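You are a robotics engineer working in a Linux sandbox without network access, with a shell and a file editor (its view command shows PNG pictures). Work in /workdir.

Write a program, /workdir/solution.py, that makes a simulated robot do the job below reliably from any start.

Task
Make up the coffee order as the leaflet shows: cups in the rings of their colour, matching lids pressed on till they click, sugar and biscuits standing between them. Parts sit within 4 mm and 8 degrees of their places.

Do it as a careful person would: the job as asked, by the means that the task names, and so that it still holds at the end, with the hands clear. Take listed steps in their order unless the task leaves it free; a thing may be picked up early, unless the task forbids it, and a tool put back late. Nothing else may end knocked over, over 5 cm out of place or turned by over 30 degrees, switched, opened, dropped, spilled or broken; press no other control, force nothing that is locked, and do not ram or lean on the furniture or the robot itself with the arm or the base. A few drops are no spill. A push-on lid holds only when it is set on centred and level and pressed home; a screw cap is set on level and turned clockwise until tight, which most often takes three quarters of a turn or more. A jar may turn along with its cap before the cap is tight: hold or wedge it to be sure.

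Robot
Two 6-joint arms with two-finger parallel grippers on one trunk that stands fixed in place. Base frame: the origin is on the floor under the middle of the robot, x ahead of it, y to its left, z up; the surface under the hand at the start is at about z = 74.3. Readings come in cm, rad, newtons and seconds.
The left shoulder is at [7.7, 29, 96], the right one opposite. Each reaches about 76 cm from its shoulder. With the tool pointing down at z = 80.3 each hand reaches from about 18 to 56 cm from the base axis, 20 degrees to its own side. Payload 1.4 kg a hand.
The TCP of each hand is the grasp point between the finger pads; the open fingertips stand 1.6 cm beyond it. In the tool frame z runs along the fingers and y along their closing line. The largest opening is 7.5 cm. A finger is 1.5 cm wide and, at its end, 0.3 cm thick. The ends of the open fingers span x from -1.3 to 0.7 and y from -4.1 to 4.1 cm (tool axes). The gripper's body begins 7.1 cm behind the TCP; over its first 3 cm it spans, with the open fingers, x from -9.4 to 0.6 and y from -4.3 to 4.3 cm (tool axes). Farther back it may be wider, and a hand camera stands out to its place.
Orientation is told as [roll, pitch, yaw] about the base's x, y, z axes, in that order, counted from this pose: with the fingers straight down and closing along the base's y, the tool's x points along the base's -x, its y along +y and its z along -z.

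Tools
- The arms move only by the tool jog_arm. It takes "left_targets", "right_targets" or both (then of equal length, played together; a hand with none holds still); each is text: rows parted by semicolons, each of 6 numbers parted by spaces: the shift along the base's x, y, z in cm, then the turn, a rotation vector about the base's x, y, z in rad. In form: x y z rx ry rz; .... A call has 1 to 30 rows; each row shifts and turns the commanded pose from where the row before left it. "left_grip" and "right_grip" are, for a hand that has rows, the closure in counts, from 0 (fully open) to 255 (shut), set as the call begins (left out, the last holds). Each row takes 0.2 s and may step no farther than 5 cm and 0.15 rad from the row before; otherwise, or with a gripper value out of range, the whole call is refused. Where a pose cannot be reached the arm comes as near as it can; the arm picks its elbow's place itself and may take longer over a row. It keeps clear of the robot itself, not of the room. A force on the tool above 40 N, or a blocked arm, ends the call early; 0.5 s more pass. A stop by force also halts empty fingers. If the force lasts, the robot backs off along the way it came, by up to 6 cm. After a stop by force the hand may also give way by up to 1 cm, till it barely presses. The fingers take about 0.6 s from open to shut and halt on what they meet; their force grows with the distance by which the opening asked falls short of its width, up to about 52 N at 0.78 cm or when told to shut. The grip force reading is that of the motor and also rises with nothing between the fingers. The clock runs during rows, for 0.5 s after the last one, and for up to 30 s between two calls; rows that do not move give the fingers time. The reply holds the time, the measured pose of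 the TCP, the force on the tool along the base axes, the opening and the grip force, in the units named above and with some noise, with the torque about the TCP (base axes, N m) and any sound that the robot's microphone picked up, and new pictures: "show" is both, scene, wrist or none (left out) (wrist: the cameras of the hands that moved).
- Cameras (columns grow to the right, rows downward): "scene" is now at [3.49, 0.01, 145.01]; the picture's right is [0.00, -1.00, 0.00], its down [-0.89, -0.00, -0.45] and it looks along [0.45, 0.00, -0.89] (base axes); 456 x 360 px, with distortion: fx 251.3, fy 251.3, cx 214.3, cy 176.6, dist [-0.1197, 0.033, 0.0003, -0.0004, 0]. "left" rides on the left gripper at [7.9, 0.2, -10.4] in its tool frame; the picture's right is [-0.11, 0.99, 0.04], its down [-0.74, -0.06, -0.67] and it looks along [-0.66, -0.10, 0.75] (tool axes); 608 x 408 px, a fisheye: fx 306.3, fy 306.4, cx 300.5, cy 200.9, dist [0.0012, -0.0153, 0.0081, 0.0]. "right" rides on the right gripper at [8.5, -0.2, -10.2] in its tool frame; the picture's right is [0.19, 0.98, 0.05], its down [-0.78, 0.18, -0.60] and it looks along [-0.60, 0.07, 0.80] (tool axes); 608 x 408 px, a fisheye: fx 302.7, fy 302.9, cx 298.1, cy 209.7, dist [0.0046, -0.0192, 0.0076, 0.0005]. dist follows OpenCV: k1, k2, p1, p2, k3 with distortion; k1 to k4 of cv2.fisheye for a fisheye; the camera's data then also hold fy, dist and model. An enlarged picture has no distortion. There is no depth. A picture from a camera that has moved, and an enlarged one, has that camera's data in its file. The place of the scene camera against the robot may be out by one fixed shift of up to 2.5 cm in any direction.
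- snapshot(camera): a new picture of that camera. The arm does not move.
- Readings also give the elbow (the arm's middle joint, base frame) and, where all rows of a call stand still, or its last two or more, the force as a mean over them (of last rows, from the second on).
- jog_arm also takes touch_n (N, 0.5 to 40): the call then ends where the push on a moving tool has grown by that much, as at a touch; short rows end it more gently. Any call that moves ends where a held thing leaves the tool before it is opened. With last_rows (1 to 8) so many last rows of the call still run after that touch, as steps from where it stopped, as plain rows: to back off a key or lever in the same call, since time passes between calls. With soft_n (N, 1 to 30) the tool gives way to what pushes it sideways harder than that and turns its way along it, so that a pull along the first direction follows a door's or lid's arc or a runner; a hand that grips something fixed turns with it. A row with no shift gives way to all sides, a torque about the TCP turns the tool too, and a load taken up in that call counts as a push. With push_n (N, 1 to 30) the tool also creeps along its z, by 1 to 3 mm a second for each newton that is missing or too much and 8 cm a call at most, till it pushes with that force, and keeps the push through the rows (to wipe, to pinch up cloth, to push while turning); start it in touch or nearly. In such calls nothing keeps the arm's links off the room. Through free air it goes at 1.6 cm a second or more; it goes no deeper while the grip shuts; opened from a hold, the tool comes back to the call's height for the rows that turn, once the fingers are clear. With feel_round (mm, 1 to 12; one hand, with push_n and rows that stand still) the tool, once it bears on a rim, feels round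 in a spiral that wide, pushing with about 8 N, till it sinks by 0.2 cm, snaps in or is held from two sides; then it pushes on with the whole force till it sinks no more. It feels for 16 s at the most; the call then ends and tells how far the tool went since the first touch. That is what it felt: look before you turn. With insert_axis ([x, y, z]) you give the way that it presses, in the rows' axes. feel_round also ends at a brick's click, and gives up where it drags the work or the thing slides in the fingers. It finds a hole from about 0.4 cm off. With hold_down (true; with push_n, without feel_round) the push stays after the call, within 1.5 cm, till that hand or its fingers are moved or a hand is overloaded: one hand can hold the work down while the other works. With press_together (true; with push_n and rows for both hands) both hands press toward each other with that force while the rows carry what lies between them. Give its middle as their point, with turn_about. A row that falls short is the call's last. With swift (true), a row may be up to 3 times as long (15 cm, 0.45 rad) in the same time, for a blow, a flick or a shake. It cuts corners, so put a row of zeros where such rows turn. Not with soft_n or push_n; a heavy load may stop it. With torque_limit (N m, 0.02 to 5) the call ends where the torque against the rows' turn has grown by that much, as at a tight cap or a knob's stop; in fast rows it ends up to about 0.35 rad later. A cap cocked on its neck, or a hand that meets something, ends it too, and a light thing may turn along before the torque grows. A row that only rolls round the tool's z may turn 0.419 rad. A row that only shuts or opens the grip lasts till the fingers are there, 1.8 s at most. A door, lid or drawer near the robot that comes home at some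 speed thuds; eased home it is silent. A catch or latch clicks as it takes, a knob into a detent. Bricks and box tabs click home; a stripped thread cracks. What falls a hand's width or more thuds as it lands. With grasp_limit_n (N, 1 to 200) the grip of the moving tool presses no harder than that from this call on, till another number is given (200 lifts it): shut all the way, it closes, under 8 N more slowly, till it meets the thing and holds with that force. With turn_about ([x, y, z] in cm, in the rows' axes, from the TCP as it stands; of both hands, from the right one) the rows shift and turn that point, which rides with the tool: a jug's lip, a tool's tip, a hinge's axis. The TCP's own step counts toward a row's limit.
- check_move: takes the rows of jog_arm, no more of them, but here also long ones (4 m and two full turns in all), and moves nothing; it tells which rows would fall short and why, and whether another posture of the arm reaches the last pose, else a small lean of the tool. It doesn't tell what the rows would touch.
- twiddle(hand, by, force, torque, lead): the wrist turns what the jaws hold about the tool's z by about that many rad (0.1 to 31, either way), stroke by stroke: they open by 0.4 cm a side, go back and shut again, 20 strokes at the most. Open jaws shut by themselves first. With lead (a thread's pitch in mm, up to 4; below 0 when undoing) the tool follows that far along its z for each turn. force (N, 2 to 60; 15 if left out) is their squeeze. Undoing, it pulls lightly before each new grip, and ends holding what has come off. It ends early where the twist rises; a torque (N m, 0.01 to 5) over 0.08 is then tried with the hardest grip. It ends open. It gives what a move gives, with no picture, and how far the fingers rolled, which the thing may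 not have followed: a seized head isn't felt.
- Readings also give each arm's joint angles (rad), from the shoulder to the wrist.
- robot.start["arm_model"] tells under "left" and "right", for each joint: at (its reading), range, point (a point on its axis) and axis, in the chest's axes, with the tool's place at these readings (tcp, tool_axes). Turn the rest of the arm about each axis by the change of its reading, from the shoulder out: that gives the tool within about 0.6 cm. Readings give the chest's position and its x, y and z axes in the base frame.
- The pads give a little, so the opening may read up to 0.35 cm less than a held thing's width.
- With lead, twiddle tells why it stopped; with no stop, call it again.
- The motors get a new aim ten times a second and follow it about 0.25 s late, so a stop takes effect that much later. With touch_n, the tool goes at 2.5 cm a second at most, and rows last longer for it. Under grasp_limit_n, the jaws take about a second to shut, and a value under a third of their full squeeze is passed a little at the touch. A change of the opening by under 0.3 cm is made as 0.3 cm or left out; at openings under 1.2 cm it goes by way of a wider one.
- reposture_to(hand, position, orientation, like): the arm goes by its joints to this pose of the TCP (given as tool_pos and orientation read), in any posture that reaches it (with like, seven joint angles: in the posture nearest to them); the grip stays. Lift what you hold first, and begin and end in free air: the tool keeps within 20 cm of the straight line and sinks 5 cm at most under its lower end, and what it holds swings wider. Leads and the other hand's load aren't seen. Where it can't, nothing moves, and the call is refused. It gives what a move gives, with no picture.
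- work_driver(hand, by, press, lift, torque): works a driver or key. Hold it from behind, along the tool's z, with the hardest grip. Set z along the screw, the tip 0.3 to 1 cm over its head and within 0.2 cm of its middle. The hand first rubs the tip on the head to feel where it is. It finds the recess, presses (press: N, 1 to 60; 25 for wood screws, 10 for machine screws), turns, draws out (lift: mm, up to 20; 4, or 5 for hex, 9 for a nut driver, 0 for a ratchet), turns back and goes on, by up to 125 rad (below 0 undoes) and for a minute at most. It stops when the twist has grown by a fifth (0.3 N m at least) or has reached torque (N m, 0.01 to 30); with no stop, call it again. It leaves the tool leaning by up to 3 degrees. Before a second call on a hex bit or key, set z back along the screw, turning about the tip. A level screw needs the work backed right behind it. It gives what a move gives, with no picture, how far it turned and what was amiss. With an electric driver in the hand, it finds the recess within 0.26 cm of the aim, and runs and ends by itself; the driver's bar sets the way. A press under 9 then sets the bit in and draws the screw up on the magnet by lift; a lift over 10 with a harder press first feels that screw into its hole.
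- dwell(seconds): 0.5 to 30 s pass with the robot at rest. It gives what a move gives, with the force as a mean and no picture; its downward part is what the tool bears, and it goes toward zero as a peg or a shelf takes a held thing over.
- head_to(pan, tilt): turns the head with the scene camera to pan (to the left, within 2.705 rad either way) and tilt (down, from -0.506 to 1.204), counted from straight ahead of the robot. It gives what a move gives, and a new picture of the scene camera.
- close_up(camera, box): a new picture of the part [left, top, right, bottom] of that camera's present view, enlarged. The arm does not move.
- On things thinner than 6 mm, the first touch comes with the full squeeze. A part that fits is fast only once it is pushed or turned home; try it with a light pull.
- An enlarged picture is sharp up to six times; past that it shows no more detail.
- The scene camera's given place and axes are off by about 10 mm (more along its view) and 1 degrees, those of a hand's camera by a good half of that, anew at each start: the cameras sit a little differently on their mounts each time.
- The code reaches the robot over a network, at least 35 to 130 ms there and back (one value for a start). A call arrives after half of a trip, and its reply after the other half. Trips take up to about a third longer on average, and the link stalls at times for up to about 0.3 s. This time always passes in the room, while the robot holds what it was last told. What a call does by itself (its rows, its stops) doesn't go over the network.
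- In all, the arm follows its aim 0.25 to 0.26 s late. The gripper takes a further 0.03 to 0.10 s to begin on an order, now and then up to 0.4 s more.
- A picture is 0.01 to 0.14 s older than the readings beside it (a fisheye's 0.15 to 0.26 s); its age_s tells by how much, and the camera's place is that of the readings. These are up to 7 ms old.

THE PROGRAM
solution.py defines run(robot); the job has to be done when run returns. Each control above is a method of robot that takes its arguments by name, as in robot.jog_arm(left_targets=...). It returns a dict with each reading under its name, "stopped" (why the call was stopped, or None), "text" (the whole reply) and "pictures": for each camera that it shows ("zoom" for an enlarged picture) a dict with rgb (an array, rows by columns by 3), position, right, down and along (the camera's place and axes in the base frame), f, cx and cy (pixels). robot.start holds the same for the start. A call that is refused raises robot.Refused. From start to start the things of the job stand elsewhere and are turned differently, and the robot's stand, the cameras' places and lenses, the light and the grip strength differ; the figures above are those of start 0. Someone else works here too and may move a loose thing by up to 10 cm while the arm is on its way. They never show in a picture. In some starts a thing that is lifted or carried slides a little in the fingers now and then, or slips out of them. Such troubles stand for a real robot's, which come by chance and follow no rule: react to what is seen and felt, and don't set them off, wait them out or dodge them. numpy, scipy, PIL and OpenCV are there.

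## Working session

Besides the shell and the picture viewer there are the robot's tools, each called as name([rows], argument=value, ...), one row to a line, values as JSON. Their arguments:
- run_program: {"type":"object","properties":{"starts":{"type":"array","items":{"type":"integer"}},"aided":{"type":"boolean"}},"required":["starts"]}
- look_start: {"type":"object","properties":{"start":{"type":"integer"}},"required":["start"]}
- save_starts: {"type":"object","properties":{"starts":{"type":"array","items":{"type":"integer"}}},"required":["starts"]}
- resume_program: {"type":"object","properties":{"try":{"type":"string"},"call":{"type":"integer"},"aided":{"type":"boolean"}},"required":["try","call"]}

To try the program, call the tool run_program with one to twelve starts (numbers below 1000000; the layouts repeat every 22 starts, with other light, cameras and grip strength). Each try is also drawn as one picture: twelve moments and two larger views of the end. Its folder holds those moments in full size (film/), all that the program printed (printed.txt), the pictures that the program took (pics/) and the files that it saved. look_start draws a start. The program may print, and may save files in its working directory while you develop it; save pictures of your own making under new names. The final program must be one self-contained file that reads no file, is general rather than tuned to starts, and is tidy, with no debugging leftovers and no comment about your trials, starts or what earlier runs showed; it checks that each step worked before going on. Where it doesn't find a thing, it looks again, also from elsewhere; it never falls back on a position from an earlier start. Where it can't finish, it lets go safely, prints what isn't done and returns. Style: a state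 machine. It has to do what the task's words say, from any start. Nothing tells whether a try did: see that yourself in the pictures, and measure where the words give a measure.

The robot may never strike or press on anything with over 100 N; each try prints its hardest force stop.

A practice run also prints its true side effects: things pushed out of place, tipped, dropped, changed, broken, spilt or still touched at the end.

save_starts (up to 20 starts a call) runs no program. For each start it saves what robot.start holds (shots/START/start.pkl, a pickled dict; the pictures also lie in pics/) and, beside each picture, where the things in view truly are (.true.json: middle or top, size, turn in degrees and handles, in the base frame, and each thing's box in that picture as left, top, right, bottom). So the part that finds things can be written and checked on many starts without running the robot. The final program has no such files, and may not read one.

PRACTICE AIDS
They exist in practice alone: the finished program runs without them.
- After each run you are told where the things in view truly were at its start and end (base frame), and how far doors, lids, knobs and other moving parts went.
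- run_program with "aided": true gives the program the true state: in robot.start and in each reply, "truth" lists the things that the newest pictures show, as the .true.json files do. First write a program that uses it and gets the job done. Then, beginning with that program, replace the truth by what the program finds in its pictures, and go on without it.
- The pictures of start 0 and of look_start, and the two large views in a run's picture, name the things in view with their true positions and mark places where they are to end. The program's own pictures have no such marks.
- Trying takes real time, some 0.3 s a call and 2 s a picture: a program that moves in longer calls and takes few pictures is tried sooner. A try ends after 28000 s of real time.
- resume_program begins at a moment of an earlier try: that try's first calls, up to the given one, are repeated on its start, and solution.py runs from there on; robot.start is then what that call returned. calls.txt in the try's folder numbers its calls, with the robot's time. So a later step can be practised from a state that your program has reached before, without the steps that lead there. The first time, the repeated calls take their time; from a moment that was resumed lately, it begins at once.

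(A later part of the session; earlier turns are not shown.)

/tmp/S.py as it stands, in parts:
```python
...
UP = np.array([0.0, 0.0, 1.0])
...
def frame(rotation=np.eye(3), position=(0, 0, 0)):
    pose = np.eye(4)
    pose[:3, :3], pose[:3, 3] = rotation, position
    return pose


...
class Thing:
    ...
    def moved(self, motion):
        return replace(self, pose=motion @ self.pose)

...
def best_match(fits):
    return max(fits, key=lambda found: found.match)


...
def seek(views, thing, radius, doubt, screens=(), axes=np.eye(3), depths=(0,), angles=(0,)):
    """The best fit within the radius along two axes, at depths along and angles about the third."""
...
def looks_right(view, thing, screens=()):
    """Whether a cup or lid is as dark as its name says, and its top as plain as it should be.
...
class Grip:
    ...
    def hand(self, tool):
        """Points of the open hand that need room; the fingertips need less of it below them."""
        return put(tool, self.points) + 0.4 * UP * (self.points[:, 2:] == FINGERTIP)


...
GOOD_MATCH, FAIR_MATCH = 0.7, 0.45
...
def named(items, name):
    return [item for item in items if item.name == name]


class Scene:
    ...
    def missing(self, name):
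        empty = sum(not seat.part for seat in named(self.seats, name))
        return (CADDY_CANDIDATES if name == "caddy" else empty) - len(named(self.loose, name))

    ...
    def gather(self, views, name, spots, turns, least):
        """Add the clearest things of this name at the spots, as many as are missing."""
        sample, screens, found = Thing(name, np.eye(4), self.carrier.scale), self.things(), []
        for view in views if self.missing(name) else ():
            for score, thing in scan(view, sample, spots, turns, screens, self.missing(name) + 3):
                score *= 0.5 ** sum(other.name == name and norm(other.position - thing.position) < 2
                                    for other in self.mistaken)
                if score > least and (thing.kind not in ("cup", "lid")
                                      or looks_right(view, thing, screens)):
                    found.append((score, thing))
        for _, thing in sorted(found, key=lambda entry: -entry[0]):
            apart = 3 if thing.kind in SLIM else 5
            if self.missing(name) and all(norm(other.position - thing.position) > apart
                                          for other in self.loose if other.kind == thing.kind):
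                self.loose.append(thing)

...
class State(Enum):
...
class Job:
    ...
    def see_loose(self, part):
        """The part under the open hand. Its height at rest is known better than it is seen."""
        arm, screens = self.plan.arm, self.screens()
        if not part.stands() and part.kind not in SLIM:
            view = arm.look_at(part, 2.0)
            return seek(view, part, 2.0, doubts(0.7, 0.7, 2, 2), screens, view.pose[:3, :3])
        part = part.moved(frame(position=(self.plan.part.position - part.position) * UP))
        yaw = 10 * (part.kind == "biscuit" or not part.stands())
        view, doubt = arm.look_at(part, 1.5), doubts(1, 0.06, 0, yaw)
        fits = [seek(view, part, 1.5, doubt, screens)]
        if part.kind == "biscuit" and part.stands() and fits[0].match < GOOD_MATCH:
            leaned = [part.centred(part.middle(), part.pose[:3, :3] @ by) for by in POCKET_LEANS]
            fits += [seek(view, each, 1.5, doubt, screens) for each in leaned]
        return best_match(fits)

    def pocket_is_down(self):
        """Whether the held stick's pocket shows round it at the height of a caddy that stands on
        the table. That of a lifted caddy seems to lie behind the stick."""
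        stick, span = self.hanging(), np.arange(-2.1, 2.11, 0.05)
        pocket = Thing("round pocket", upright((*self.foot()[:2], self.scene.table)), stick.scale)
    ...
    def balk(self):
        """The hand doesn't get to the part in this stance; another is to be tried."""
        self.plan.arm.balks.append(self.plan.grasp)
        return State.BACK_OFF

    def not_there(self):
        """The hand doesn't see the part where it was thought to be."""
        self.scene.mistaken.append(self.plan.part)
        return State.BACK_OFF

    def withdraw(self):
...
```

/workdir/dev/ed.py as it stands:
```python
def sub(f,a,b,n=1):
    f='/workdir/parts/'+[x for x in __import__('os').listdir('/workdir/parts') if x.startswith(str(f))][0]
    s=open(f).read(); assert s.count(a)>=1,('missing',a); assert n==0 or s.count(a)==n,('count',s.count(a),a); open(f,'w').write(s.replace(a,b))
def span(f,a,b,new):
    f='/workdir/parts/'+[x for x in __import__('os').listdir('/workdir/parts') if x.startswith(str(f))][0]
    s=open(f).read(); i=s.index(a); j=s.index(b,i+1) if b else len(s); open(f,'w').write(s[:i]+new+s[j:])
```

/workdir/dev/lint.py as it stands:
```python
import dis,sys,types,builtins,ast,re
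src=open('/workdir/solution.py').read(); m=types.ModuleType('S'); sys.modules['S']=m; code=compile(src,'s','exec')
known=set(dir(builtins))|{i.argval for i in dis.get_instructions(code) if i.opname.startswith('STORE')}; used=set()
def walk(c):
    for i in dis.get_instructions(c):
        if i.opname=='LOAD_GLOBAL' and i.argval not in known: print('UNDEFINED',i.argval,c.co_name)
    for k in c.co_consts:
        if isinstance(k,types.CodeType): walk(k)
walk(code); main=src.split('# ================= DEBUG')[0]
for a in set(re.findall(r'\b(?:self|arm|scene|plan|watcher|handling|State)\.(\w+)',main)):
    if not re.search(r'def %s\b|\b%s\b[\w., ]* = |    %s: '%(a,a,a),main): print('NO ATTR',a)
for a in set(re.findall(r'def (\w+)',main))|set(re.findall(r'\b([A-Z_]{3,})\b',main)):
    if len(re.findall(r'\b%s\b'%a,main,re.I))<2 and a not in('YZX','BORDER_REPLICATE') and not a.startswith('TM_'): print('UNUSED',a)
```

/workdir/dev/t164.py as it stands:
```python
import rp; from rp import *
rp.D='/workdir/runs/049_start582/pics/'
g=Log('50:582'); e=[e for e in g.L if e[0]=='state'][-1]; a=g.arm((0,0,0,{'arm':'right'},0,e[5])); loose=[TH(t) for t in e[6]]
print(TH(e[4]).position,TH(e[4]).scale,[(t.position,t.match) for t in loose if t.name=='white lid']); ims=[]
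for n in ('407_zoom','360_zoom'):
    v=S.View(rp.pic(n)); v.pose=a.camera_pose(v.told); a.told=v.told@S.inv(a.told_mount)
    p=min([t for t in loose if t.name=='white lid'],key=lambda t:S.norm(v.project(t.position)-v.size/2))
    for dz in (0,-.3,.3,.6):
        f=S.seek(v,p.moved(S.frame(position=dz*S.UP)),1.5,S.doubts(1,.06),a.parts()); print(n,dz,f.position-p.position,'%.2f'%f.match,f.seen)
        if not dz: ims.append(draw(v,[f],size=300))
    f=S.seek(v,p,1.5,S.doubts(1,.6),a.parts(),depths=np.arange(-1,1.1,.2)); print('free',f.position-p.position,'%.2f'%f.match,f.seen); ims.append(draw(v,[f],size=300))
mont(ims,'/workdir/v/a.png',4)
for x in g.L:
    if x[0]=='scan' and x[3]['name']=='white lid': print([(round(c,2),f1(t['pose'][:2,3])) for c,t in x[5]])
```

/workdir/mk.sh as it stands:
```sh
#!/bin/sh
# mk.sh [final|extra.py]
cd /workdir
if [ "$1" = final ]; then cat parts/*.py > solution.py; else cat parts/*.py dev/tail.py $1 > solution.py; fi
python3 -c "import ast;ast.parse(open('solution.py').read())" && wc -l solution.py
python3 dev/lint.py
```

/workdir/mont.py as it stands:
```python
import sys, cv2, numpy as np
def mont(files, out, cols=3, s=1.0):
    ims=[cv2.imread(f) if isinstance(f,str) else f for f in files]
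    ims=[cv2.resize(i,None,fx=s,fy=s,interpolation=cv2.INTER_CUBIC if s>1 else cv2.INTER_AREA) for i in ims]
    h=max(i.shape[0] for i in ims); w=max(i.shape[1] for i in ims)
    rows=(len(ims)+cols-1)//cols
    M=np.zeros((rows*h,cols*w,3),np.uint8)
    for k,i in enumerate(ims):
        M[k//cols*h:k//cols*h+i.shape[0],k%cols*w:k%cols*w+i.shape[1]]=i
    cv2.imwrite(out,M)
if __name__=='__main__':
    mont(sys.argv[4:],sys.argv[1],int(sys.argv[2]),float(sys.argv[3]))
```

```bash
cd /workdir && sed -n 480,700p parts/6_job.py; sed -n 296,440p parts/2_shapes.py; sed -n 530,560p parts/2_shapes.py
```

```text
        for height in (0.7, 0.1):
            arm.edge_to(shifted(self.plan.grasp, height * UP), pace=0.4)
        return State.DRAW if self.visits[State.DRAW] < len(PECKS) else self.balk()

    def hoist(self):
        """Take the part up to the height of travel, and see how it hangs in the fingers."""
        plan, arm = self.plan, self.plan.arm
        if under_plate(plan.part):
            arm.edge_by(max(PLATE_BOTTOM - 1.6 - plan.part.top(), 0.5) * plan.way_up(), pace=0.4)
            arm.edge_by((under_plate(self.hanging()) + 0.5, 0, 0))
        arm.edge_by(2.4 * UP, pace=0.4)
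        self.lift()
        return self.if_held(self.see_held(), State.CARRY)

    def carry(self):
        """Take the part over everything else to above its goal."""
        plan, arm = self.plan, self.plan.arm
        self.lift()
        over = self.planner().raised(plan.release, norm(self.held.position))
        arm.edge_to(over, pace=2.5)
        if norm(gap(over, arm.pose())[:3]) > 2.5:
            if self.visits[State.CARRY] < 3:
                return State.CARRY
            if plan.seat or plan.hands_over:
                return State.PUT_BACK
        return State.MEASURE

    def measure(self):
        """See how the part hangs over its goal; the other hand helps to see a slim one."""
        scene, plan, watcher = self.scene, self.plan, self.watcher()
        self.watcher_offset = None
        if plan.seat and self.held.kind in SLIM:
            watcher.move(self.watch_post(), rest=3)
            seen = scene.see_carrier(watcher, doubts(1, 1, 1, 3), self.hands() + [self.hanging()])
            if norm(seen.corners() - scene.carrier.corners(), axis=1).max() > 2:
                scene.move_carrier(seen)
            if seen.match > FAIR_MATCH:
                self.watcher_offset = self.see_seat(scene.carrier).pose @ inv(seen.pose)
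        return self.if_held(self.see_held(), State.HAND_OVER if plan.hands_over else State.AIM)

    def aim(self):
        """Come down to just over the rim of the seat, steering by pictures of the carrier."""
        plan, arm, carrier = self.plan, self.plan.arm, self.scene.carrier
        aside, threads = self.peck(State.INSERT), plan.seat and self.held.kind == "stick"
        heights = AIM_HEIGHTS[:-2] if threads else AIM_HEIGHTS
        for height in heights[heights < max(self.over_rim() - 0.4, 2.2)]:
            tool = shifted(self.tool_goal(self.rim() + height), aside)
            if height > 2.0:
                arm.edge_to(tool)
            else:
                arm.edge_by(put(tool, self.held.position) - self.foot())
            carrier = self.see_seat(carrier)
            if height == AIM_HEIGHTS[-3] and self.watcher_offset is not None:
                found = self.see_by_seat(self.hanging(), carrier, doubts(0.15, 0.1, 1))
                if found.match > FAIR_MATCH:
                    self.held = found.moved(inv(arm.pose()))
                elif self.visits[State.AIM] < 3:
                    self.lift()
                    return State.MEASURE
        if threads:
            return State.THREAD
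        plan.goal = shifted(plan.goal, aside)
        miss = norm((self.foot() - plan.goal[:3, 3])[:2])
        if miss < HANDLING[self.held.kind].aim + 0.02 * self.visits[State.AIM] or not plan.seat:
            return State.INSERT
        arm.edge_by(2.5 * UP)
        return State.AIM if self.visits[State.AIM] < 12 else State.PUT_BACK

    def thread(self):
        """Steer a stick into its hole in small steps. A catch on the rim isn't felt and would
        kink the stick, so it is drawn back as soon as it strays or its print stays behind."""
        carrier, leeway = self.see_seat(self.scene.carrier), 0.01 * self.visits[State.THREAD]
        aside, free_print = 0.25 * self.peck(State.THREAD), None
        for _ in range(20):
            stick, way, seen_print = self.see_at_hole(carrier)
            height, lag = self.over_rim(), print_lag(free_print or seen_print, seen_print)
            room = HANDLING["stick"].aim + leeway + 0.4 * abs(height)
            if stick.match < FAIR_MATCH or norm(way + aside) > room or abs(lag) > MOST_LAG + leeway:
                break
            if height < -1:
                return State.INSERT
            if height > 0.25:
                free_print = seen_print
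            self.plan.arm.steer(self.foot(), way + aside, down=0.22)
        self.lift()
        return State.MEASURE if self.visits[State.THREAD] < 25 else State.PUT_BACK

    def insert(self):
        """Lower the part into its seat; a lid is pressed till it snaps."""
        plan, arm, kind = self.plan, self.plan.arm, self.held.kind
        if self.over_rim() > -0.1:
            arm.edge_by(put(plan.goal, (self.rim() - 0.2) * UP) - self.foot())
        depth = self.foot()[2] - plan.goal[2, 3] - (0.15 if kind == "stick" else 0.0)
        left = arm.lower(depth, stride=0.5, give=1.0)
        if kind == "biscuit" and left > 0.5:
            arm.wiggle(0.9)
            left = arm.lower(self.foot()[2] - plan.goal[2, 3], stride=0.5, give=0.6)
        home = left < 0.5 or not plan.seat
        if plan.seat and kind == "lid":
            if left < self.rim() + 0.3 and not self.link.snaps:
                arm.press(LID_FORCE)
            home = self.link.snaps > 0
        if home:
            return State.RELEASE
        arm.relax()
        self.lift()
        most = 2 if kind == "lid" else len(PECKS)
        return State.MEASURE if self.visits[State.INSERT] < most else State.PUT_BACK

    def release(self):
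        """Let go and draw the hand up."""
        plan, arm = self.plan, self.plan.arm
        if self.held.kind == "lid" or not plan.seat:
            arm.relax()
        easy_to_find = plan.part.kind not in SLIM and plan.goal[2, 3] < self.scene.table + 0.2
        plan.goal = arm.pose() @ self.held.pose
        arm.grip(plan.grip.opening)
        self.scene.forget(plan.part)
        arm.edge_by(5 * UP)
        if plan.seat:
            return State.CHECK
        self.withdraw()
        return State.SURVEY if easy_to_find else State.TRACE

    def check(self):
        """See whether the part sits in its seat; a lid shows that by its snap."""
        plan, scene, kind = self.plan, self.scene, self.held.kind
        part = replace(plan.part.from_near(), pose=plan.goal)
        screens = self.hands() + scene.seated(scene.carrier)
        carrier = fit(plan.arm.look(), scene.carrier, doubts(0.4, 0.3, 0.5, 0.7), screens + [part],
                      window=0.9)
        goal = plan.seat.pose(carrier)
        part.pose = goal @ upright((0, 0, 0), yaw_of(part.pose) - yaw_of(goal))
        if kind == "lid":
            found, sits = part, self.link.snaps > 0
        else:
            doubt = doubts(0.2, 0.15, HANDLING[kind].sway, kind == "biscuit")
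            found = self.see_by_seat(part, carrier, doubt)
            sits = (found.match > (FAIR_MATCH if kind in SLIM else GOOD_MATCH)
                    and norm(found.middle() - part.middle()) < MOST_OFF
                    and tilt_of(found.pose) < MOST_TILT)
        self.withdraw()
        if not sits:
            return State.TRACE
        scene.forget(plan.part)
        plan.seat.part = found.moved(inv(carrier.pose))
        return State.SURVEY

    def hand_over(self):
        """An upturned part is held out to the other hand, which takes it by its top."""
        part = replace(self.plan.part, pose=self.hanging().pose)
        planner = self.planner().with_swap(self.plan.part, part)
        planner.things += self.plan.arm.parts()
        plan = planner.move(part, planner.rests(part), [self.watcher()])
        if plan.merit <= 0:
            return State.PUT_BACK
        self.scene.forget(self.plan.part)
        self.offer, self.plan = self.plan, plan
        self.visits.clear()
        return State.APPROACH

    def put_back(self):
        """The part can't go on as it is held: take it to a free spot of the table."""
        self.watcher().park()
        self.plan.arm.balks.append(self.plan.release)
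        self.plan = self.planner().way_out(self.plan)
        self.visits.clear()
        return State.CARRY

    def back_off(self):
        """The fingers hold nothing: open them, draw the hand up and see where the part is."""
        plan, arm = self.plan, self.plan.arm
        if self.offer:
            self.plan, self.offer = self.offer, None
            self.gripped = self.held = plan.part.moved(inv(self.plan.arm.pose()))
            arm.step_back()
            return State.PUT_BACK
        arm.grip(max(plan.grip.opening, arm.width() + 0.7))
        self.withdraw()
        if plan.seat and self.visits[State.MEASURE]:
            return State.CHECK
        return State.TRACE if self.held or plan.part in self.scene.strays else State.SURVEY

    def trace(self):
        """Find where a part has got to that has left the fingers outside its seat."""
        scene, part, lost_at = self.scene, self.plan.part, self.plan.arm.pose()[:2, 3]
        self.park()
        scene.forget(part)
        before = scene.overviews
        scene.look_over(self.head)
        self.follow(part, scene.changes(before, [part]), lost_at)
        return State.SURVEY

    def review(self):
        """See whether the sticks and biscuits, which only stand in their seats, are still there."""
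        scene = self.scene
        view = self.head.look(scene.carrier.position + CARRIER_BOX)
        for seat in scene.seats:
            if seat.part and seat.kind in SLIM and not scene.shows_seated([view], seat):
                place = seat.part.moved(scene.carrier.pose).middle()
                if not scene.shows_seated(self.look_round(place), seat):
                    seat.part = None
        return State.SURVEY if self.open_seats() else State.FINISH

    def finish(self):
        """Take the hands clear."""
        self.park()
        return State.DONE


def run(robot):
    Job(robot).run()


def doubts(across, height, tilt=0.0, yaw=0.0):
    """The covariance of a pose that is uncertain by so many cm and degrees."""
    spread = [across, across, height, tilt * DEG, tilt * DEG, yaw * DEG]
    return np.diag(np.maximum(spread, 1e-5) ** 2)


def outline(view, thing, screens=()):
    """Points of the thing's outline that no screen hides, their pixels, normals and tints."""
    eye = view.pose[:3, 3]
    edges = SHAPES[thing.name].outline(thing.local(eye))
    edges = edges[view.shows(view.project(thing.world(edges[:, 0])))]
    for screen in screens:
        edges = edges[~screen.hides(eye, thing.world(edges[:, 0]))]
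    points = thing.world(edges[:, 0])
    pixels = view.project(points)
    along = unit(view.project(thing.world(edges[:, 0] + 0.01 * edges[:, 1])) - pixels)
    inward = view.project(thing.world(0.99 * edges[:, 0] + 0.01 * edges[:, 4])) - pixels
    normals = along[:, ::-1] * (1, -1)
    normals *= np.where((normals * inward).sum(axis=1) > 0, -1, 1)[:, None]
    return points, pixels, normals, edges[:, 5]


def edge_strength(steps, tints):
    """How well outward colour steps (points x places x rgb) suit the tint of each point."""
    tinted = -np.einsum("npk,nk->np", steps, tints)
    return np.where(tints.any(axis=1)[:, None], tinted, 0.6 * norm(steps, axis=2))


def sweep(view, thing, shifts, blur, screens=()):
    """For each shift of the thing, the share of its outline that lies within blur of an edge."""
    points, _, normals, tints = outline(view, thing, screens)
    if len(points) < 10:
        return np.zeros(len(shifts))
    stride = 1 + len(points) // 80
    points, normals, tints = points[::stride], normals[::stride], tints[::stride]
    pixels = view.project(points[:, None] + shifts)
    across, down = view.gradient(blur * view.pixels_per_cm(thing.position))
    steps = (view.sample(pixels, across) * normals[:, None, :1]
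             + view.sample(pixels, down) * normals[:, None, 1:])
    return (np.tanh(edge_strength(steps, tints) / 20) * view.shows(pixels)).mean(axis=0)


def nearest_edges(view, pixels, normals, tints, window):
    """Offsets along the normals to the best edges within the window, and which are real."""
    offsets = np.arange(-np.ceil(window) - 1.5, np.ceil(window) + 1.6, 0.5)
    colours = view.sample(pixels[:, None] + normals[:, None] * offsets[:, None])
    strength = edge_strength(colours[:, 4:] - colours[:, :-4], tints)
    before, here, after = strength[:, :-2], strength[:, 1:-1], strength[:, 2:]
    peaks = np.where((here >= before) & (here > after) & (here > 3), here, 0)
    offsets = offsets[3:-3]
    best = (np.sqrt(peaks) * np.exp(-0.5 * (offsets / window) ** 2)).argmax(axis=1)
    at = np.arange(len(pixels)), best
    bend = np.minimum(before[at] - 2 * here[at] + after[at], -1e-6)
    return offsets[best] + np.clip(0.25 * (before[at] - after[at]) / bend, -0.5, 0.5), peaks[at] > 0


def pulls(view, thing, screens, window):
    """A row for each point of the outline: how a step of the thing moves it, how far off its edge
    lies, how far that was sought and whether it is real. The unit is what counts as a hit."""
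    points, pixels, normals, tints = outline(view, thing, screens)
    if not len(points):
        return np.zeros((0, 9))
    per_cm = view.pixels_per_cm(thing.position)
    close = np.hypot(0.9, SHAPES[thing.name].looseness * per_cm)
    reach = np.full(len(points), max(window * per_cm, 2 * close))
    offsets, real = nearest_edges(view, pixels, normals, tints, reach[0])
    slopes = (view.project(points[:, None] + 0.01 * np.eye(3)) - pixels[:, None]) / 0.01
    pull = np.einsum("nak,nk->na", slopes, normals)
    return np.c_[np.c_[pull, np.cross(points - thing.position, pull), offsets, reach] / close, real]


def fit(views, thing, doubt, screens=(), window=0.4):
    """The thing moved onto the edges of one or more views, as far as the doubt about it allows."""
    prior, firmness = thing.pose, inv(doubt)
    for share in (1, 0.7, 0.5, 0.35, 0.25, 0.2):
        rows = np.vstack([pulls(view, thing, screens, share * window) for view in np.ravel(views)])
        if len(rows) < 12:
            return replace(thing, match=0.0, seen=0)
        jacobian, (offsets, reach, real) = rows[:, :6], rows[:, 6:].T
        step, back = np.zeros(6), gap(prior, thing.pose)
        for spread in (reach, reach / 2, reach / 4, reach / 5):
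            weights = real / (1 + ((offsets - jacobian @ step) / spread) ** 2)
            doubt = inv(jacobian.T @ (jacobian * weights[:, None]) + firmness)
            step = doubt @ (jacobian.T @ (weights * offsets) + firmness @ back)
        hits = real * (abs(offsets - jacobian @ step) < 1)
        thing = replace(thing, pose=nudged(thing.pose, step), match=hits.mean(), seen=hits.sum(),
                        doubt=doubt)
    return thing


def worth(found):
    return found.match * np.sqrt(found.seen)


def best_match(fits):
    return max(fits, key=lambda found: found.match)


def peaks_of(scores, spots, apart):
    """The best score with its spot, and the best one that lies apart from that."""
    first = scores.argmax()
    second = np.where(norm(spots - spots[first], axis=1) < apart, -1, scores).argmax()
    return [(scores[i], spots[i]) for i in (first, second)]


def seek(views, thing, radius, doubt, screens=(), axes=np.eye(3), depths=(0,), angles=(0,)):
    """The best fit within the radius along two axes, at depths along and angles about the third."""
    spacing = max(0.12, radius / 16)
    span = np.arange(-radius, radius + spacing / 2, spacing)
    shifts = lattice(span, span, depths) @ axes.T
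    starts = []
    for angle in angles:
        turned = replace(thing, pose=nudged(thing.pose, np.r_[0, 0, 0, angle * axes[:, 2]]))
        scores = sum(sweep(view, turned, shifts, 0.7 * spacing, screens)
                     for view in np.ravel(views))
        starts += [(score, shifted(turned.pose, shift))
                   for score, shift in peaks_of(scores, shifts, 3 * spacing)]
    starts.sort(key=lambda start: -start[0])
    fits = [fit(views, replace(thing, pose=pose), doubt, screens) for _, pose in starts[:3]]
    return max(fits, key=worth)


def scan(view, thing, spots, turns, screens, count):
    """The best fits of the thing at the spots, in one of the turns, with their clearness."""
    spots = spots[view.shows(view.project(spots))]
    if not len(spots):
        return []
    tiles = (spots[:, :2] // 14) @ (1, 100)
    scores = np.zeros((len(turns), len(spots)))
    for (i, rotation), tile in itertools.product(enumerate(turns), np.unique(tiles)):
        near = spots[tiles == tile]
        sample = replace(thing, pose=frame(rotation, near.mean(axis=0)))
        scores[i, tiles == tile] = sweep(view, sample, near - sample.position, 0.35)
    found, angles = [], np.array([-10, 0, 10] if len(turns) > 1 else [0]) * DEG
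    for _ in range(count):
        i, best = np.unravel_index(scores.argmax(), scores.shape)
        scores[:, norm(spots - spots[best], axis=1) < 3] = -1
        candidate = seek(view, replace(thing, pose=frame(turns[i], spots[best])), 0.8,
                         doubts(1, 0.05, 0, 15 * (len(turns) > 1)), screens, angles=angles)
        if candidate.seen > 12:
            found.append((clearness(view, candidate, screens), candidate))
    return found

    return replace(best, name=part.name)


def clearness(view, thing, screens=()):
    """How sharply the outline stands out, from 0 to 1; each third of it has to show."""
    points, pixels, normals, tints = outline(view, thing, screens)
    inside, outside = view.sample(np.array([pixels - 1.5 * normals, pixels + 1.5 * normals]))
    strength = np.tanh(edge_strength((outside - inside)[:, None], tints)[:, 0] / 15)
    thirds = [max(part.mean(), 0) for part in np.array_split(strength[points[:, 2].argsort()], 3)]
    share = len(points) / len(SHAPES[thing.name].outline(thing.local(view.pose[:3, 3])))
    return thing.match * np.sqrt(min(thirds) * np.mean(thirds) * share)


def looks_right(view, thing, screens=()):
    """Whether a cup or lid is as dark as its name says, and its top as plain as it should be.
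    A cup's colour shows only low on its wall, and so not from straight above."""
    eye, (points, pixels, normals, _) = view.pose[:3, 3], outline(view, thing, screens)
    if thing.kind == "cup" and unit(eye - thing.position)[2] > np.cos(18 * DEG):
        return False
    top, low, black = (CUP_HEIGHT - 0.5, 0.25, 0.3) if thing.kind == "cup" else (LID_HEIGHT, 1, 0.8)
    steps = normals * view.pixels_per_cm(thing.position)
    inside, outside = view.sample(np.array([pixels - 0.3 * steps, pixels + 1.2 * steps])).mean(2)
    shade = np.median(inside[points[:, 2] <= np.quantile(points[:, 2], low)]) / np.median(outside)
    disc = thing.world(revolved([(0.6, top), (1.2, top), (1.8, top)], 12))
    for screen in screens:
        disc = disc[~screen.hides(eye, disc)]
    if len(disc) < 6 or (shade < black) != ("black" in thing.name):
        return False
    return np.ptp(np.quantile(view.sample(view.project(disc)[None]).mean(2), (0.1, 0.9))) < 50
```

```bash
cd /workdir/dev && export OMP_NUM_THREADS=1 && python3 t164.py; cat rp.py | head -40; cat chk.py; head -c 1500 r48.txt
```

```text
[31.48 -0.18 74.73] 0.9509650663518515 [(array([ 35.08, -35.9 ,  74.73]), np.float64(0.7551020408163265)), (array([ 23.9 , -31.43,  74.72]), np.float64(0.74))]
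407_zoom 0 [-0.05 -0.11 -0.05] 0.44 22.0
407_zoom -0.3 [ 0.02 -0.23 -0.31] 0.72 36.0
407_zoom 0.3 [-0.16  0.07  0.17] 0.98 49.0
407_zoom 0.6 [-0.11 -0.    0.58] 0.53 25.0
free [ 0.02 -0.23 -0.3 ] 0.72 36.0
360_zoom 0 [-0.09  0.09  0.1 ] 0.93 50.0
360_zoom -0.3 [-0.19 -0.01 -0.24] 0.48 26.0
360_zoom 0.3 [-0.14  0.09  0.18] 0.96 52.0
360_zoom 0.6 [-0.28  0.13  0.36] 0.47 25.0
free [-0.11  0.09  0.14] 0.93 50.0
[(np.float64(0.34), '[38.3 19.7]'), (np.float64(0.37), '[25.2 20.2]'), (np.float64(0.2), '[55.2 21.7]'), (np.float64(0.28), '[55.6 13.2]')]
[(np.float64(0.73), '[35.1 -35.9]'), (np.float64(0.68), '[23.9 -31.4]'), (np.float64(0.27), '[30.7 -24.9]'), (np.float64(0.27), '[22.4 -20.5]')]
from lg import *
import json,os
from PIL import Image
D='/workdir/runs/049_start582/pics/'
def pic(n):
    p=json.load(open(D+n+'.json')); p['rgb']=np.array(Image.open(D+n+'.png').convert('RGB')); return p
class R:
    start=pickle.load(open('/workdir/shots/532/start.pkl','rb')); Refused=KeyError
    names=sorted(f[:-4] for f in os.listdir(D) if f.endswith('.png') and not f.startswith('000')); i=0
    def nxt(s,key):
        n=s.names[s.i]; s.i+=1; assert n.endswith(key),(n,key); return {'pictures':{key:pic(n)}}
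    def seek(s,n): s.i=s.names.index(n)
    def head_to(s,**k): return s.nxt('scene')
    def snapshot(s,camera): return s.nxt(camera)
    def close_up(s,camera,box): return s.nxt('zoom')
def job():
    r=R(); j=S.Job(r)
    def face(a,*x,**k):
        a.told=a.command=S.View(pic(r.names[r.i])).told@S.inv(a.told_mount)
    S.Arm.face=face; S.Arm.park=lambda a:None
    return r,j
if __name__=='__main__':
    r,j=job(); j.visits[S.State.CALIBRATE]=1
    print(j.calibrate(), r.names[r.i]); sc=j.scene
    print(sc.carrier.position,sc.carrier.scale)
    j.survey()
    for t in sc.loose: print(t.name,t.position,t.match)
    pickle.dump(([(a.errors,a.mount,a.told_mount) for a in j.arms],j.head.errors,sc.carrier.pose,sc.carrier.scale,[(t.name,t.pose,t.scale) for t in sc.fixtures]),open('/workdir/dev/cal532.pkl','wb'))
# rows: start; carrier x y z yaw; 2 black cups, 2 white cups (x y z); biscuit x y z yaw, stick, biscuit, stick; 4 lid z
import numpy as np,sys
for line in open(sys.argv[1]):
    s,c,cups,b,st,lz=[np.array(p.split(),float) for p in line.split(';')]
    P=np.vstack([cups.reshape(4,3),b.reshape(2,4)[:,:3],st.reshape(2,3)])-c[:3]; a=np.radians(c[3])
    L=P[:,:2]@np.array([[np.cos(a),-np.sin(a)],[np.sin(a),np.cos(a)]])
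    N=np.array([(-7.8,4.6)]*2+[(7.8,4.6)]*2+[(0,6.2)]*2+[(0,2.1)]*2)*np.c_[np.ones(8),np.sign(L[:,1])]
    k=(L*N).sum()/(N*N).sum(); dz=P[:,2]-k*np.array([2]*4+[2.5]*2+[2.6]*2); e=np.hypot(np.linalg.norm(L-k*N,axis=1),dz)
    print(int(s[0]),'scale %.3f worst %.1f mm, lid height off %.1f mm, biscuit yaw %.0f'%(k,10*e.max(),10*abs(lz-c[2]-5.4*k).max(),abs((b[3::4]-c[3]+90)%180-90).max()))
564;45.4 10 76.3 -165;54.4 7.4 78.3 51.8 16.8 78.3 38.9 3.4 78.3 36.3 12.5 78.3;43.9 16.2 78.8 13 47.1 3.8 78.8 -166;44.9 12.2 79 45.9 8 79;81.8
565;49.8 3.8 75.9 2;42.1 -1.1 77.9 42 8 77.9 57.6 8.6 77.9 57.7 -.6 77.9;49.6 10 78.4 1 50.1 -2.4 78.4 -178;49.8 5.8 78.5 49.9 1.7 78.5;81.3
566;42.8 4.1 75.8 -7;35 9.9 77.9 34.1 .1 77.9 51.7 7.9 77.9 50.6 -1.6 77.9;43.7 10.6 78.5 -6 41.9 -2.5 78.5 174;43 6.3 78.6 42.4 1.8 78.6;81.6 81.5
567;35 5.3 76 -87;30 12.7 78 39.3 13.4 78 40.2 -2.3 78 30.9 -2.9 78;41.2 5.6 78.5 92 28.7 5.1 78.5 94;32.9 5.3 78.6 37.1 5.5 78.7;81.5
568;33.2 3 76 79;27.3 -3.6 77.9 36.3 -5.3 77.9 39.2 9.5 77.9 30.2 11.3 77.9;39.2 1.8 78.4 79 27.3 4.2 78.4 80;35.2 2.6 78.5 31.3 3.4 78.5;81.2
569;43.2 8.6 75.5 97;40 .8 77.4 48.5 2 77.4 38.2 15.2 77.4 46.7 16.5 77.4;37.5 7.9 77.8 98 48.9 9.3 77.8 98;45.2 8.9 78 41.3 8.4 78;80.5
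570;41.9 3.3 75 78;44.8 -5 76.9 36.1 -3.2 76.9 39.2 11.7 76.9 47.8 9.7 76.9;47.8 2 77.4 78 36.1 4.6 77.4 -102;39.8 3.7 77.5 43.9 2.9 77.5;80.2
571;44.5 11.3 74.7 -6;35.8 7.3 76.8 37 17 76.8 53.4 15.2 76.8 52.3 5.5 76.8;45.4 17.9 77.3 174 43.8 4.8 77.3 -5;44.8 13.5 77.5 44.3 9.1 77.5;80.4
572;36.7 -2.5 75.8 -15;27.7 -5 77.9 30.4 4.1 77.9 43.1 -9 77.9 45.7 0 77.9;35 -8.7 78.4 -15 38.4 3.7 78.4 166;36.1 -4.6 78.5 37.3 -.4 78.5;81.3
573;47.1 9.1 74.6 -96;52.1 16 76.4 43.6 16.8 76.4 50.8 1.3 76.5 42.2 2.2 76.4;52.8 8.6 76.9 84 41.2 9.7 76.9 84;49.1 8.9 77 45.1 9.3 77.1;79.7
576;33.6 2.4 75.9 -116;32.9 11.3 77.9 41.1 7.5 77.9 26.3 -2.7 77.9 34.4 -6.
```

```bash
cd /workdir && grep -n -B6 -A6 "balks" parts/3_arm.py parts/4_plan.py | head -90; sed -n 1,60p dev/lg.py; sed -n 1,80p dev/tail.py
```

```text
parts/3_arm.py-80-        self.lens = View(link.readings["pictures"][name])
parts/3_arm.py-81-        self.told = self.command = self.read_pose()
parts/3_arm.py-82-        self.lead = np.zeros(6)
parts/3_arm.py-83-        self.mount = self.told_mount = inv(self.told) @ self.lens.told
parts/3_arm.py-84-        self.fingertips_match = 0.0
parts/3_arm.py-85-        self.least_width = None  # of the fingers while they hold a part
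parts/3_arm.py:86:        self.balks = []          # poses at which the hand couldn't do its work
parts/3_arm.py-87-
parts/3_arm.py-88-    # kinematics
parts/3_arm.py-89-
parts/3_arm.py-90-    def joints(self, told):
parts/3_arm.py-91-        """The joint angles of a told pose, and the cm of reach that are left."""
parts/3_arm.py-92-        axes = told[:3, :3] @ TOOL_AHEAD.T
--
parts/3_arm.py-139-        off_plate = max(camera[0] - 18.8, camera[2] - 86.8)
parts/3_arm.py-140-        off_limits = min(*(WRIST_LIMITS - abs(angles[3:])), ELBOW_LIMIT - angles[2])
parts/3_arm.py-141-        return min(reach, off_shoulder, off_plate, 12 * off_limits)
parts/3_arm.py-142-
parts/3_arm.py-143-    def trust(self, pose):
parts/3_arm.py-144-        """A merit that is low near the poses at which the hand has balked."""
parts/3_arm.py:145:        steps = [gap(pose, balk) for balk in self.balks]
parts/3_arm.py-146-        return min((0.5 + 0.2 * norm(step[:3]) + norm(step[3:]) for step in steps), default=2)
parts/3_arm.py-147-
parts/3_arm.py-148-    def slopes(self):
parts/3_arm.py-149-        """For each joint, the step that the tool makes for a rad of its turn."""
parts/3_arm.py-150-        angles, _ = self.joints(self.told)
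parts/3_arm.py-151-        pose, _ = self.chain(angles)
from dbg import *
import re
NM={'black piccolo cup':'black cup','white piccolo cup':'white cup','black piccolo lid':'black lid','white piccolo lid':'white lid','wrapped biscuit':'biscuit','sugar stick':'sugar stick','sugar caddy':'caddy','cup carrier':'carrier'}
def TH(d): return S.Thing(**d)
def f1(a,n=1): return '['+' '.join('%.*f'%(n,x) for x in a)+']'
class Log:
    def __init__(s,run):
        d=glob.glob('/workdir/runs/%03d_start%s'%tuple(int(x) for x in run.split(':')))[0]; s.dir=d
        s.L,s.V,s.start=pickle.load(open(d+'/log.pkl','rb'))
        s.items=[]
        for i,e in enumerate(s.L):
            if e[0]=='state' and e[2]=='approach': s.items.append(i)
        s.items.append(len(s.L))
    def view(s,e):
        p=s.V[e[1]][1]
        if isinstance(p['rgb'],bytes): p=dict(p,rgb=cv2.imdecode(np.frombuffer(p['rgb'],np.uint8),1))
        v=S.View(p); v.pose=e[2]; return v
    def arm(s,e):
        class F: pass
        R=F(); R.start=s.start; a=S.Arm(S.Link(R),e[3]['arm']); a.errors,a.mount,a.told_mount,_=e[5][a.name=='right']; return a
    def item(s,k): return s.L[s.items[k]:s.items[k+1]] if k>=0 else s.L[:s.items[0]]
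    def pic(s,e,crop=1.3,size=330):
        v=s.view(e); res=[TH(t) for c,t in e[5]] if isinstance(e[5],list) else [TH(e[5])]
        return draw(v,res,[TH(t) for t in e[4]],crop=crop if len(res)==1 and res[0].name!='carrier' else None,size=size,txt='v%d %s %.2f'%(e[1],res[0].name,res[0].match) if res else '')
    def pics(s,ids,cols=4,**k): mont([s.pic(e,**k) for e in s.L if e[0] in('fit','seek','find_carrier') and e[1] in ids],'/workdir/v/a.png',cols)
    def head(s,k):
        e=s.item(k)[0]; p=e[3]; g,r=p['grasp'],p['release']
        hd=lambda t:np.degrees(S.bearing(t[:3,1])-np.pi/2)
        return '#%d call %d %s %s merit %.1f lean %.0f at %s hd %.0f -> %s hd %.0f'%(k,e[1],p['part']['name'],p['arm'],p['merit'],np.degrees(np.arccos(-g[2,2])),f1(g[:2,3]),hd(g),f1(r[:2,3]),hd(r))
    def show(s,k,states=None,calls=True):
        I=s.item(k); a=s.arm(I[0]); h=a.name; print(s.head(k)); on=True; nm=I[0][3]['part']['name']; z0=I[0][4]['pose'][2,3]
        for e in I:
            if e[0]=='state':
                on=states is None and e[2] not in('survey','choose') or states is not None and e[2] in states
                if on: print('--',e[2])
            elif e[0]=='call' and h+'_tool_pos' in e[4]:
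                r=e[4]; a.link.readings=r; a.told=a.read_pose(); k_=e[3]
                if not(on and calls): continue
                rows=np.array([[float(x) for x in q.split()] for q in k_.get(h+'_targets','0 0 0 0 0 0').split(';')]); P=a.pose()[:3,3]
                T=[t for t in r.get('truth',[]) if NM.get(t['name'])==nm]; t=min(T,key=lambda t:S.norm(P[:2]-t['centre'][:2])) if T else None
                ex={x:y for x,y in r.items() if not re.match('left_|right_|chest|head |t$|text|truth|.* joints allow|stops so|stopped in',x) and y is not None}
                print(e[1],f1(rows.sum(0)[:3],2),{x.replace(h+'_',''):y for x,y in k_.items() if 'targets' not in x} or '','->',f1(P-[0,0,z0],2),'F',f1(r[h+'_ft_force'],0),'w%.2f g%.0f'%(r[h+'_gripper_width'],r[h+'_grip_force']),'T'+f1(t['centre'])+str(t.get('tilt','')) if t else '',ex or '')
            elif e[0] in('fit','seek','find_carrier') and on:
                f=TH(e[5]); g=S.gap(f.pose,e[3]['pose'])
                print('     v%d %s m%.2f n%d d%s r%s at %s'%(e[1],f.name,f.match,f.seen,f1(g[:3],2),f1(np.degrees(g[3:])),f1(f.position-[0,0,z0],2)))
    def truth(s,I,j,name,p):
        T=next((e[4]['truth'] for e in I[j::-1] if e[0]=='call' and any(NM.get(t['name'])==name for t in e[4].get('truth',[]))),[])
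        T=[t for t in T if NM.get(t['name'])==name]
        return min(T,key=lambda t:S.norm(p-t['centre'])) if T else None
    def summary(s,all=True):
        for k in range(len(s.items)-1):
            I=s.item(k); st=''.join({'approach':'a','grasp':'g','draw':'d','hoist':'','carry':'c','measure':'m','check':'C','put_back':'P','aim':'A','thread':'T','insert':'I','release':'R','back_off':'B','trace':'t','hand_over':'H','DROP':'!','search':'s','comb':'o'}.get(e[2],'' if e[2] in('survey','choose','finish','review') else '('+e[2]+')') for e in I if e[0]=='state')
            ev=[(e[1],e[4].get('heard') or e[4].get('stopped')[15:60]) for e in I if e[0]=='call' and (e[4].get('stopped') or e[4].get('heard') not in(None,'snap'))]
            if '!' in st: ev=[x for x in ev if x[1]!='thud']
            loc=''
            for j,e in enumerate(I):
                if e[0]=='locate':
                    f=TH(e[5]); t=s.truth(I,j,f.name,f.middle())
                    loc+=' <m%.2f t%.0f %s T%s%s>'%(f.match,np.degrees(S.tilt_of(f.pose)),f1(f.middle(),0),t and f1(t['centre'],0),t and t.get('tilt',''))
            if all or loc or ev or st not in('agcmAIRC','agdcmATIRC','agcmAAIRC','agdcmAATIRC'):


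# ================= DEBUG TAIL
import pickle, time, traceback, copy, os
_LOG = []
_T0 = time.time()
_OUT = []
def _note(*a):
    _OUT.append(" ".join(str(x) for x in a))
class _Robot:
    def __init__(s, r):
        s.r = r; s.start = r.start; s.Refused = r.Refused; s.n = 0; s.truth = r.start.get("truth")
    def __getattr__(s, name):
        def f(**k):
            r = getattr(s.r, name)(**k); s.n += 1
            s.truth = r.get("truth", s.truth)
            _LOG.append(("call", s.n, name, k, {a: b for a, b in r.items() if a != "pictures"}))
            return r
        return f
def _plain(t):
    return dict(name=t.name, pose=t.pose.copy(), scale=t.scale, match=t.match, seen=t.seen)
_depth = [0]; _VIEWS = {}
def _wrap(name):
    g = globals(); f = g[name]
    import inspect; sig = inspect.signature(f)
    def w(*a, **k):
        _depth[0] += 1
        try: r = f(*a, **k)
        finally: _depth[0] -= 1
        if not _depth[0]:
            b = sig.bind(*a, **k).arguments; vs = list(np.ravel(a[0])); v = vs[0]
            res = [(c, _plain(t)) for c, t in r] if isinstance(r, list) else _plain(r)
            _LOG.append((name, v.n, v.pose.copy(), _plain(a[1]), [_plain(t) for t in b.get("screens", ())], res, b.get("doubt"), [(u.n, u.pose.copy()) for u in vs[1:]]))
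        return r
    g[name] = w
for _n in ("fit", "seek", "scan", "find_carrier"): _wrap(_n)
_vi = View.__init__
def _view_init(s, p):
    _vi(s, p); s.n = len(_VIEWS); _VIEWS[s.n] = (_R[0].n, dict(p, rgb=cv2.imencode(".jpg", np.asarray(p["rgb"], np.uint8), [cv2.IMWRITE_JPEG_QUALITY, 97, cv2.IMWRITE_JPEG_SAMPLING_FACTOR, cv2.IMWRITE_JPEG_SAMPLING_FACTOR_444])[1].tobytes()))
View.__init__ = _view_init
_R = [None]
def _state(name):
    f = getattr(Job, name)
    def w(s):
        p = s.plan
        _LOG.append(("state", _R[0].n, name, p and dict(merit=p.merit, arm=p.arm.name, part=_plain(p.part), grasp=p.grasp, release=p.release, seat=p.seat and p.seat.at),
                     s.scene and _plain(s.scene.carrier), [(a.errors.copy(), a.mount.copy(), a.told_mount.copy(), a.fingertips_match) for a in s.arms], [_plain(t) for t in s.scene.loose] if s.scene else []))
        if _STOP(s, name): return State.DONE
        return f(s)
    setattr(Job, name, w)
for _s in State:
    if _s is not State.DONE: _state(_s.name.lower())
def _STOP(s, name): return False
def run(robot):
    _R[0] = _Robot(robot)
    try: Job(_R[0]).run()
    except Exception: traceback.print_exc(limit=-2, file=__import__("sys").stdout)
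    finally:
        pickle.dump((_LOG, _VIEWS, robot.start), open("log.pkl", "wb"))
        print("calls", _R[0].n, "views", len(_VIEWS), "real %.0f cpu %.0f" % (time.time() - _T0, time.process_time()))
_ps = print_lag
def print_lag(a, b):
    r = _ps(a, b); _LOG.append(("print", b, r)); return r
_loc = locate
def locate(views, part, place, things):
    _depth[0] += 1
    try: r = _loc(views, part, place, things)
    finally: _depth[0] -= 1
    _LOG.append(("locate", [(v.n, v.pose.copy()) for v in views], _plain(part), place, [_plain(t) for t in things], _plain(r)))
    return r

_sah = Job.see_at_hole
def _see_at_hole(s, carrier):
    r = _sah(s, carrier)
    _LOG.append(("hole", _R[0].n, s.over_rim(), r[1].copy(), r[0].match, s.plan.arm.pose(), s.foot() - s.plan.goal[:3, 3], s.visits[State.THREAD], s.watcher_offset is not None))
    return r
Job.see_at_hole = _see_at_hole
_pid = Job.pocket_is_down
def _pocket_is_down(s):
    g = globals(); sw = g["sweep"]; got = []
```

```bash
cd /workdir/dev && export OMP_NUM_THREADS=1 && python3 - <<'E'
from ed import *
sub(6,'''        """The part under the open hand. Its height at rest is known better than it is seen."""
''','''        """The part under the open hand. Its height at rest is known better than it is seen, so
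        another height is taken only where it makes a poor fit a good one."""
''')
sub(6,'''            fits += [seek(view, each, 1.5, doubt, screens) for each in leaned]
        return best_match(fits)
''','''            fits += [seek(view, each, 1.5, doubt, screens) for each in leaned]
        for rise in (-0.25, 0.25) if best_match(fits).match < GOOD_MATCH else ():
            found = seek(view, part.moved(frame(position=rise * UP)), 1.5, doubt, screens)
            if found.match > max(GOOD_MATCH, fits[0].match + 0.2):
                fits.append(found)
        return best_match(fits)
''')
sub(6,'''        self.scene.mistaken.append(self.plan.part)
        return State.BACK_OFF
''','''        self.scene.mistaken.append(self.plan.part)
        return self.balk()
''')
sub(5,'''        """Add the clearest things of this name at the spots, as many as are missing."""
''','''        """Add the clearest things of this name at the spots, as many as are missing. One that a
        hand has missed there comes after the others, and is dropped after a few misses."""
''')
sub(5,'''                score *= 0.5 ** sum(other.name == name and norm(other.position - thing.position) < 2
                                    for other in self.mistaken)
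                if score > least and (thing.kind not in ("cup", "lid")
                                      or looks_right(view, thing, screens)):
                    found.append((score, thing))
''','''                misses = sum(norm(other.position - thing.position) < 2
                             for other in named(self.mistaken, name))
                if score * 0.85 ** misses > least and (thing.kind not in ("cup", "lid")
                                                       or looks_right(view, thing, screens)):
                    found.append((score * 0.5 ** misses, thing))
''')
E
cd /workdir; ./mk.sh; ls -la runs/*/log.pkl | awk '{print $5/1e6,$9}' | tail -60; sed -n 1,20p dev/dbg.py
```

```text
2384 solution.py
NO ATTR mean
UNUSED MORPH_CLOSE
UNUSED ZYZ
UNUSED MORPH_OPEN
UNUSED INTER_LINEAR
12.7537 runs/026_start249/log.pkl
8.68379 runs/026_start95/log.pkl
20.7776 runs/028_start14/log.pkl
35.9111 runs/028_start200/log.pkl
37.0532 runs/028_start223/log.pkl
30.852 runs/028_start95/log.pkl
35.6734 runs/032_start309/log.pkl
40.1347 runs/032_start316/log.pkl
39.6939 runs/034_start326/log.pkl
28.5873 runs/038_start440/log.pkl
37.3287 runs/038_start442/log.pkl
27.1677 runs/038_start444/log.pkl
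31.7966 runs/038_start445/log.pkl
34.2083 runs/039_start308/log.pkl
38.4039 runs/039_start312/log.pkl
35.7397 runs/039_start315/log.pkl
34.9655 runs/039_start4/log.pkl
33.9459 runs/039_start447/log.pkl
27.9638 runs/039_start7/log.pkl
33.1299 runs/040_start0/log.pkl
31.3511 runs/040_start22/log.pkl
28.5311 runs/040_start312/log.pkl
32.3608 runs/040_start4/log.pkl
34.9593 runs/040_start444/log.pkl
29.9918 runs/040_start532/log.pkl
31.6942 runs/041_start0/log.pkl
30.637 runs/041_start22/log.pkl
31.788 runs/041_start26/log.pkl
15.1124 runs/043_start541/log.pkl
26.5104 runs/043_start542/log.pkl
14.8751 runs/043_start546/log.pkl
17.4243 runs/043_start547/log.pkl
15.7268 runs/043_start548/log.pkl
15.3388 runs/043_start551/log.pkl
13.8728 runs/045_start321/log.pkl
13.2546 runs/045_start541/log.pkl
13.1804 runs/045_start554/log.pkl
23.0933 runs/046_start13/log.pkl
24.812 runs/046_start26/log.pkl
38.7533 runs/046_start321/log.pkl
24.5965 runs/046_start35/log.pkl
20.427 runs/046_start4/log.pkl
33.8454 runs/046_start453/log.pkl
22.1835 runs/046_start541/log.pkl
30.6637 runs/046_start552/log.pkl
21.4728 runs/046_start554/log.pkl
38.2451 runs/046_start555/log.pkl
20.9099 runs/047_start26/log.pkl
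32.2642 runs/047_start440/log.pkl
28.6719 runs/047_start441/log.pkl
22.2744 runs/047_start445/log.pkl
29.5012 runs/047_start446/log.pkl
24.7511 runs/047_start447/log.pkl
24.7216 runs/047_start448/log.pkl
31.3683 runs/047_start449/log.pkl
33.6648 runs/047_start450/log.pkl
18.7278 runs/047_start451/log.pkl
27.7299 runs/047_start452/log.pkl
30.545 runs/047_start554/log.pkl
5.15292 runs/050_start582/log.pkl
import sys,glob,types,pickle,cv2,numpy as np
sys.path[:0]=['/workdir']
from mont import mont
np.set_printoptions(precision=2,suppress=True,linewidth=200)
def source(): return ''.join(open(f).read() for f in sorted(glob.glob('/workdir/parts/*.py')))
def module():
    m=types.ModuleType('S'); sys.modules['S']=m; open('/tmp/S.py','w').write(source()); exec(compile(source(),'/tmp/S.py','exec'),m.__dict__); return m
S=module(); S.SHAPES['robot stand']=S.SHAPES['plate']
def draw(view,things,screens=(),crop=None,size=400,txt=''):
    I=np.clip(view.rgb,0,255).astype(np.uint8)[...,::-1]; A=[S.outline(view,t,screens)[1] for t in things]
    lo=np.zeros(2); w,h=view.size
    if crop and len(np.vstack(A)):
        B=np.vstack([view.project(t.corners()) for t in things]); w=h=(B.max(0)-B.min(0)).max()*crop; lo=(B.min(0)+B.max(0))/2-w/2
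    k=size/w; I=cv2.warpAffine(I,np.array([[k,0,-k*lo[0]],[0,k,-k*lo[1]]]),(size,int(h*k)),flags=cv2.INTER_CUBIC)
    for px,col in zip(A,[(0,255,0),(255,0,255),(255,255,0),(0,0,255)]*9):
        for u in (px-lo)*k: cv2.circle(I,(int(u[0]*8),int(u[1]*8)),9,col,-1,cv2.LINE_AA,3)
    cv2.putText(I,txt,(3,14),0,.45,(0,255,255),1,cv2.LINE_AA)
    return I
def tool(r,h):
    a,b,c=r[h+'_orientation']; return S.frame(S.tool_axes(c,-b,a),r[h+'_tool_pos'])
```

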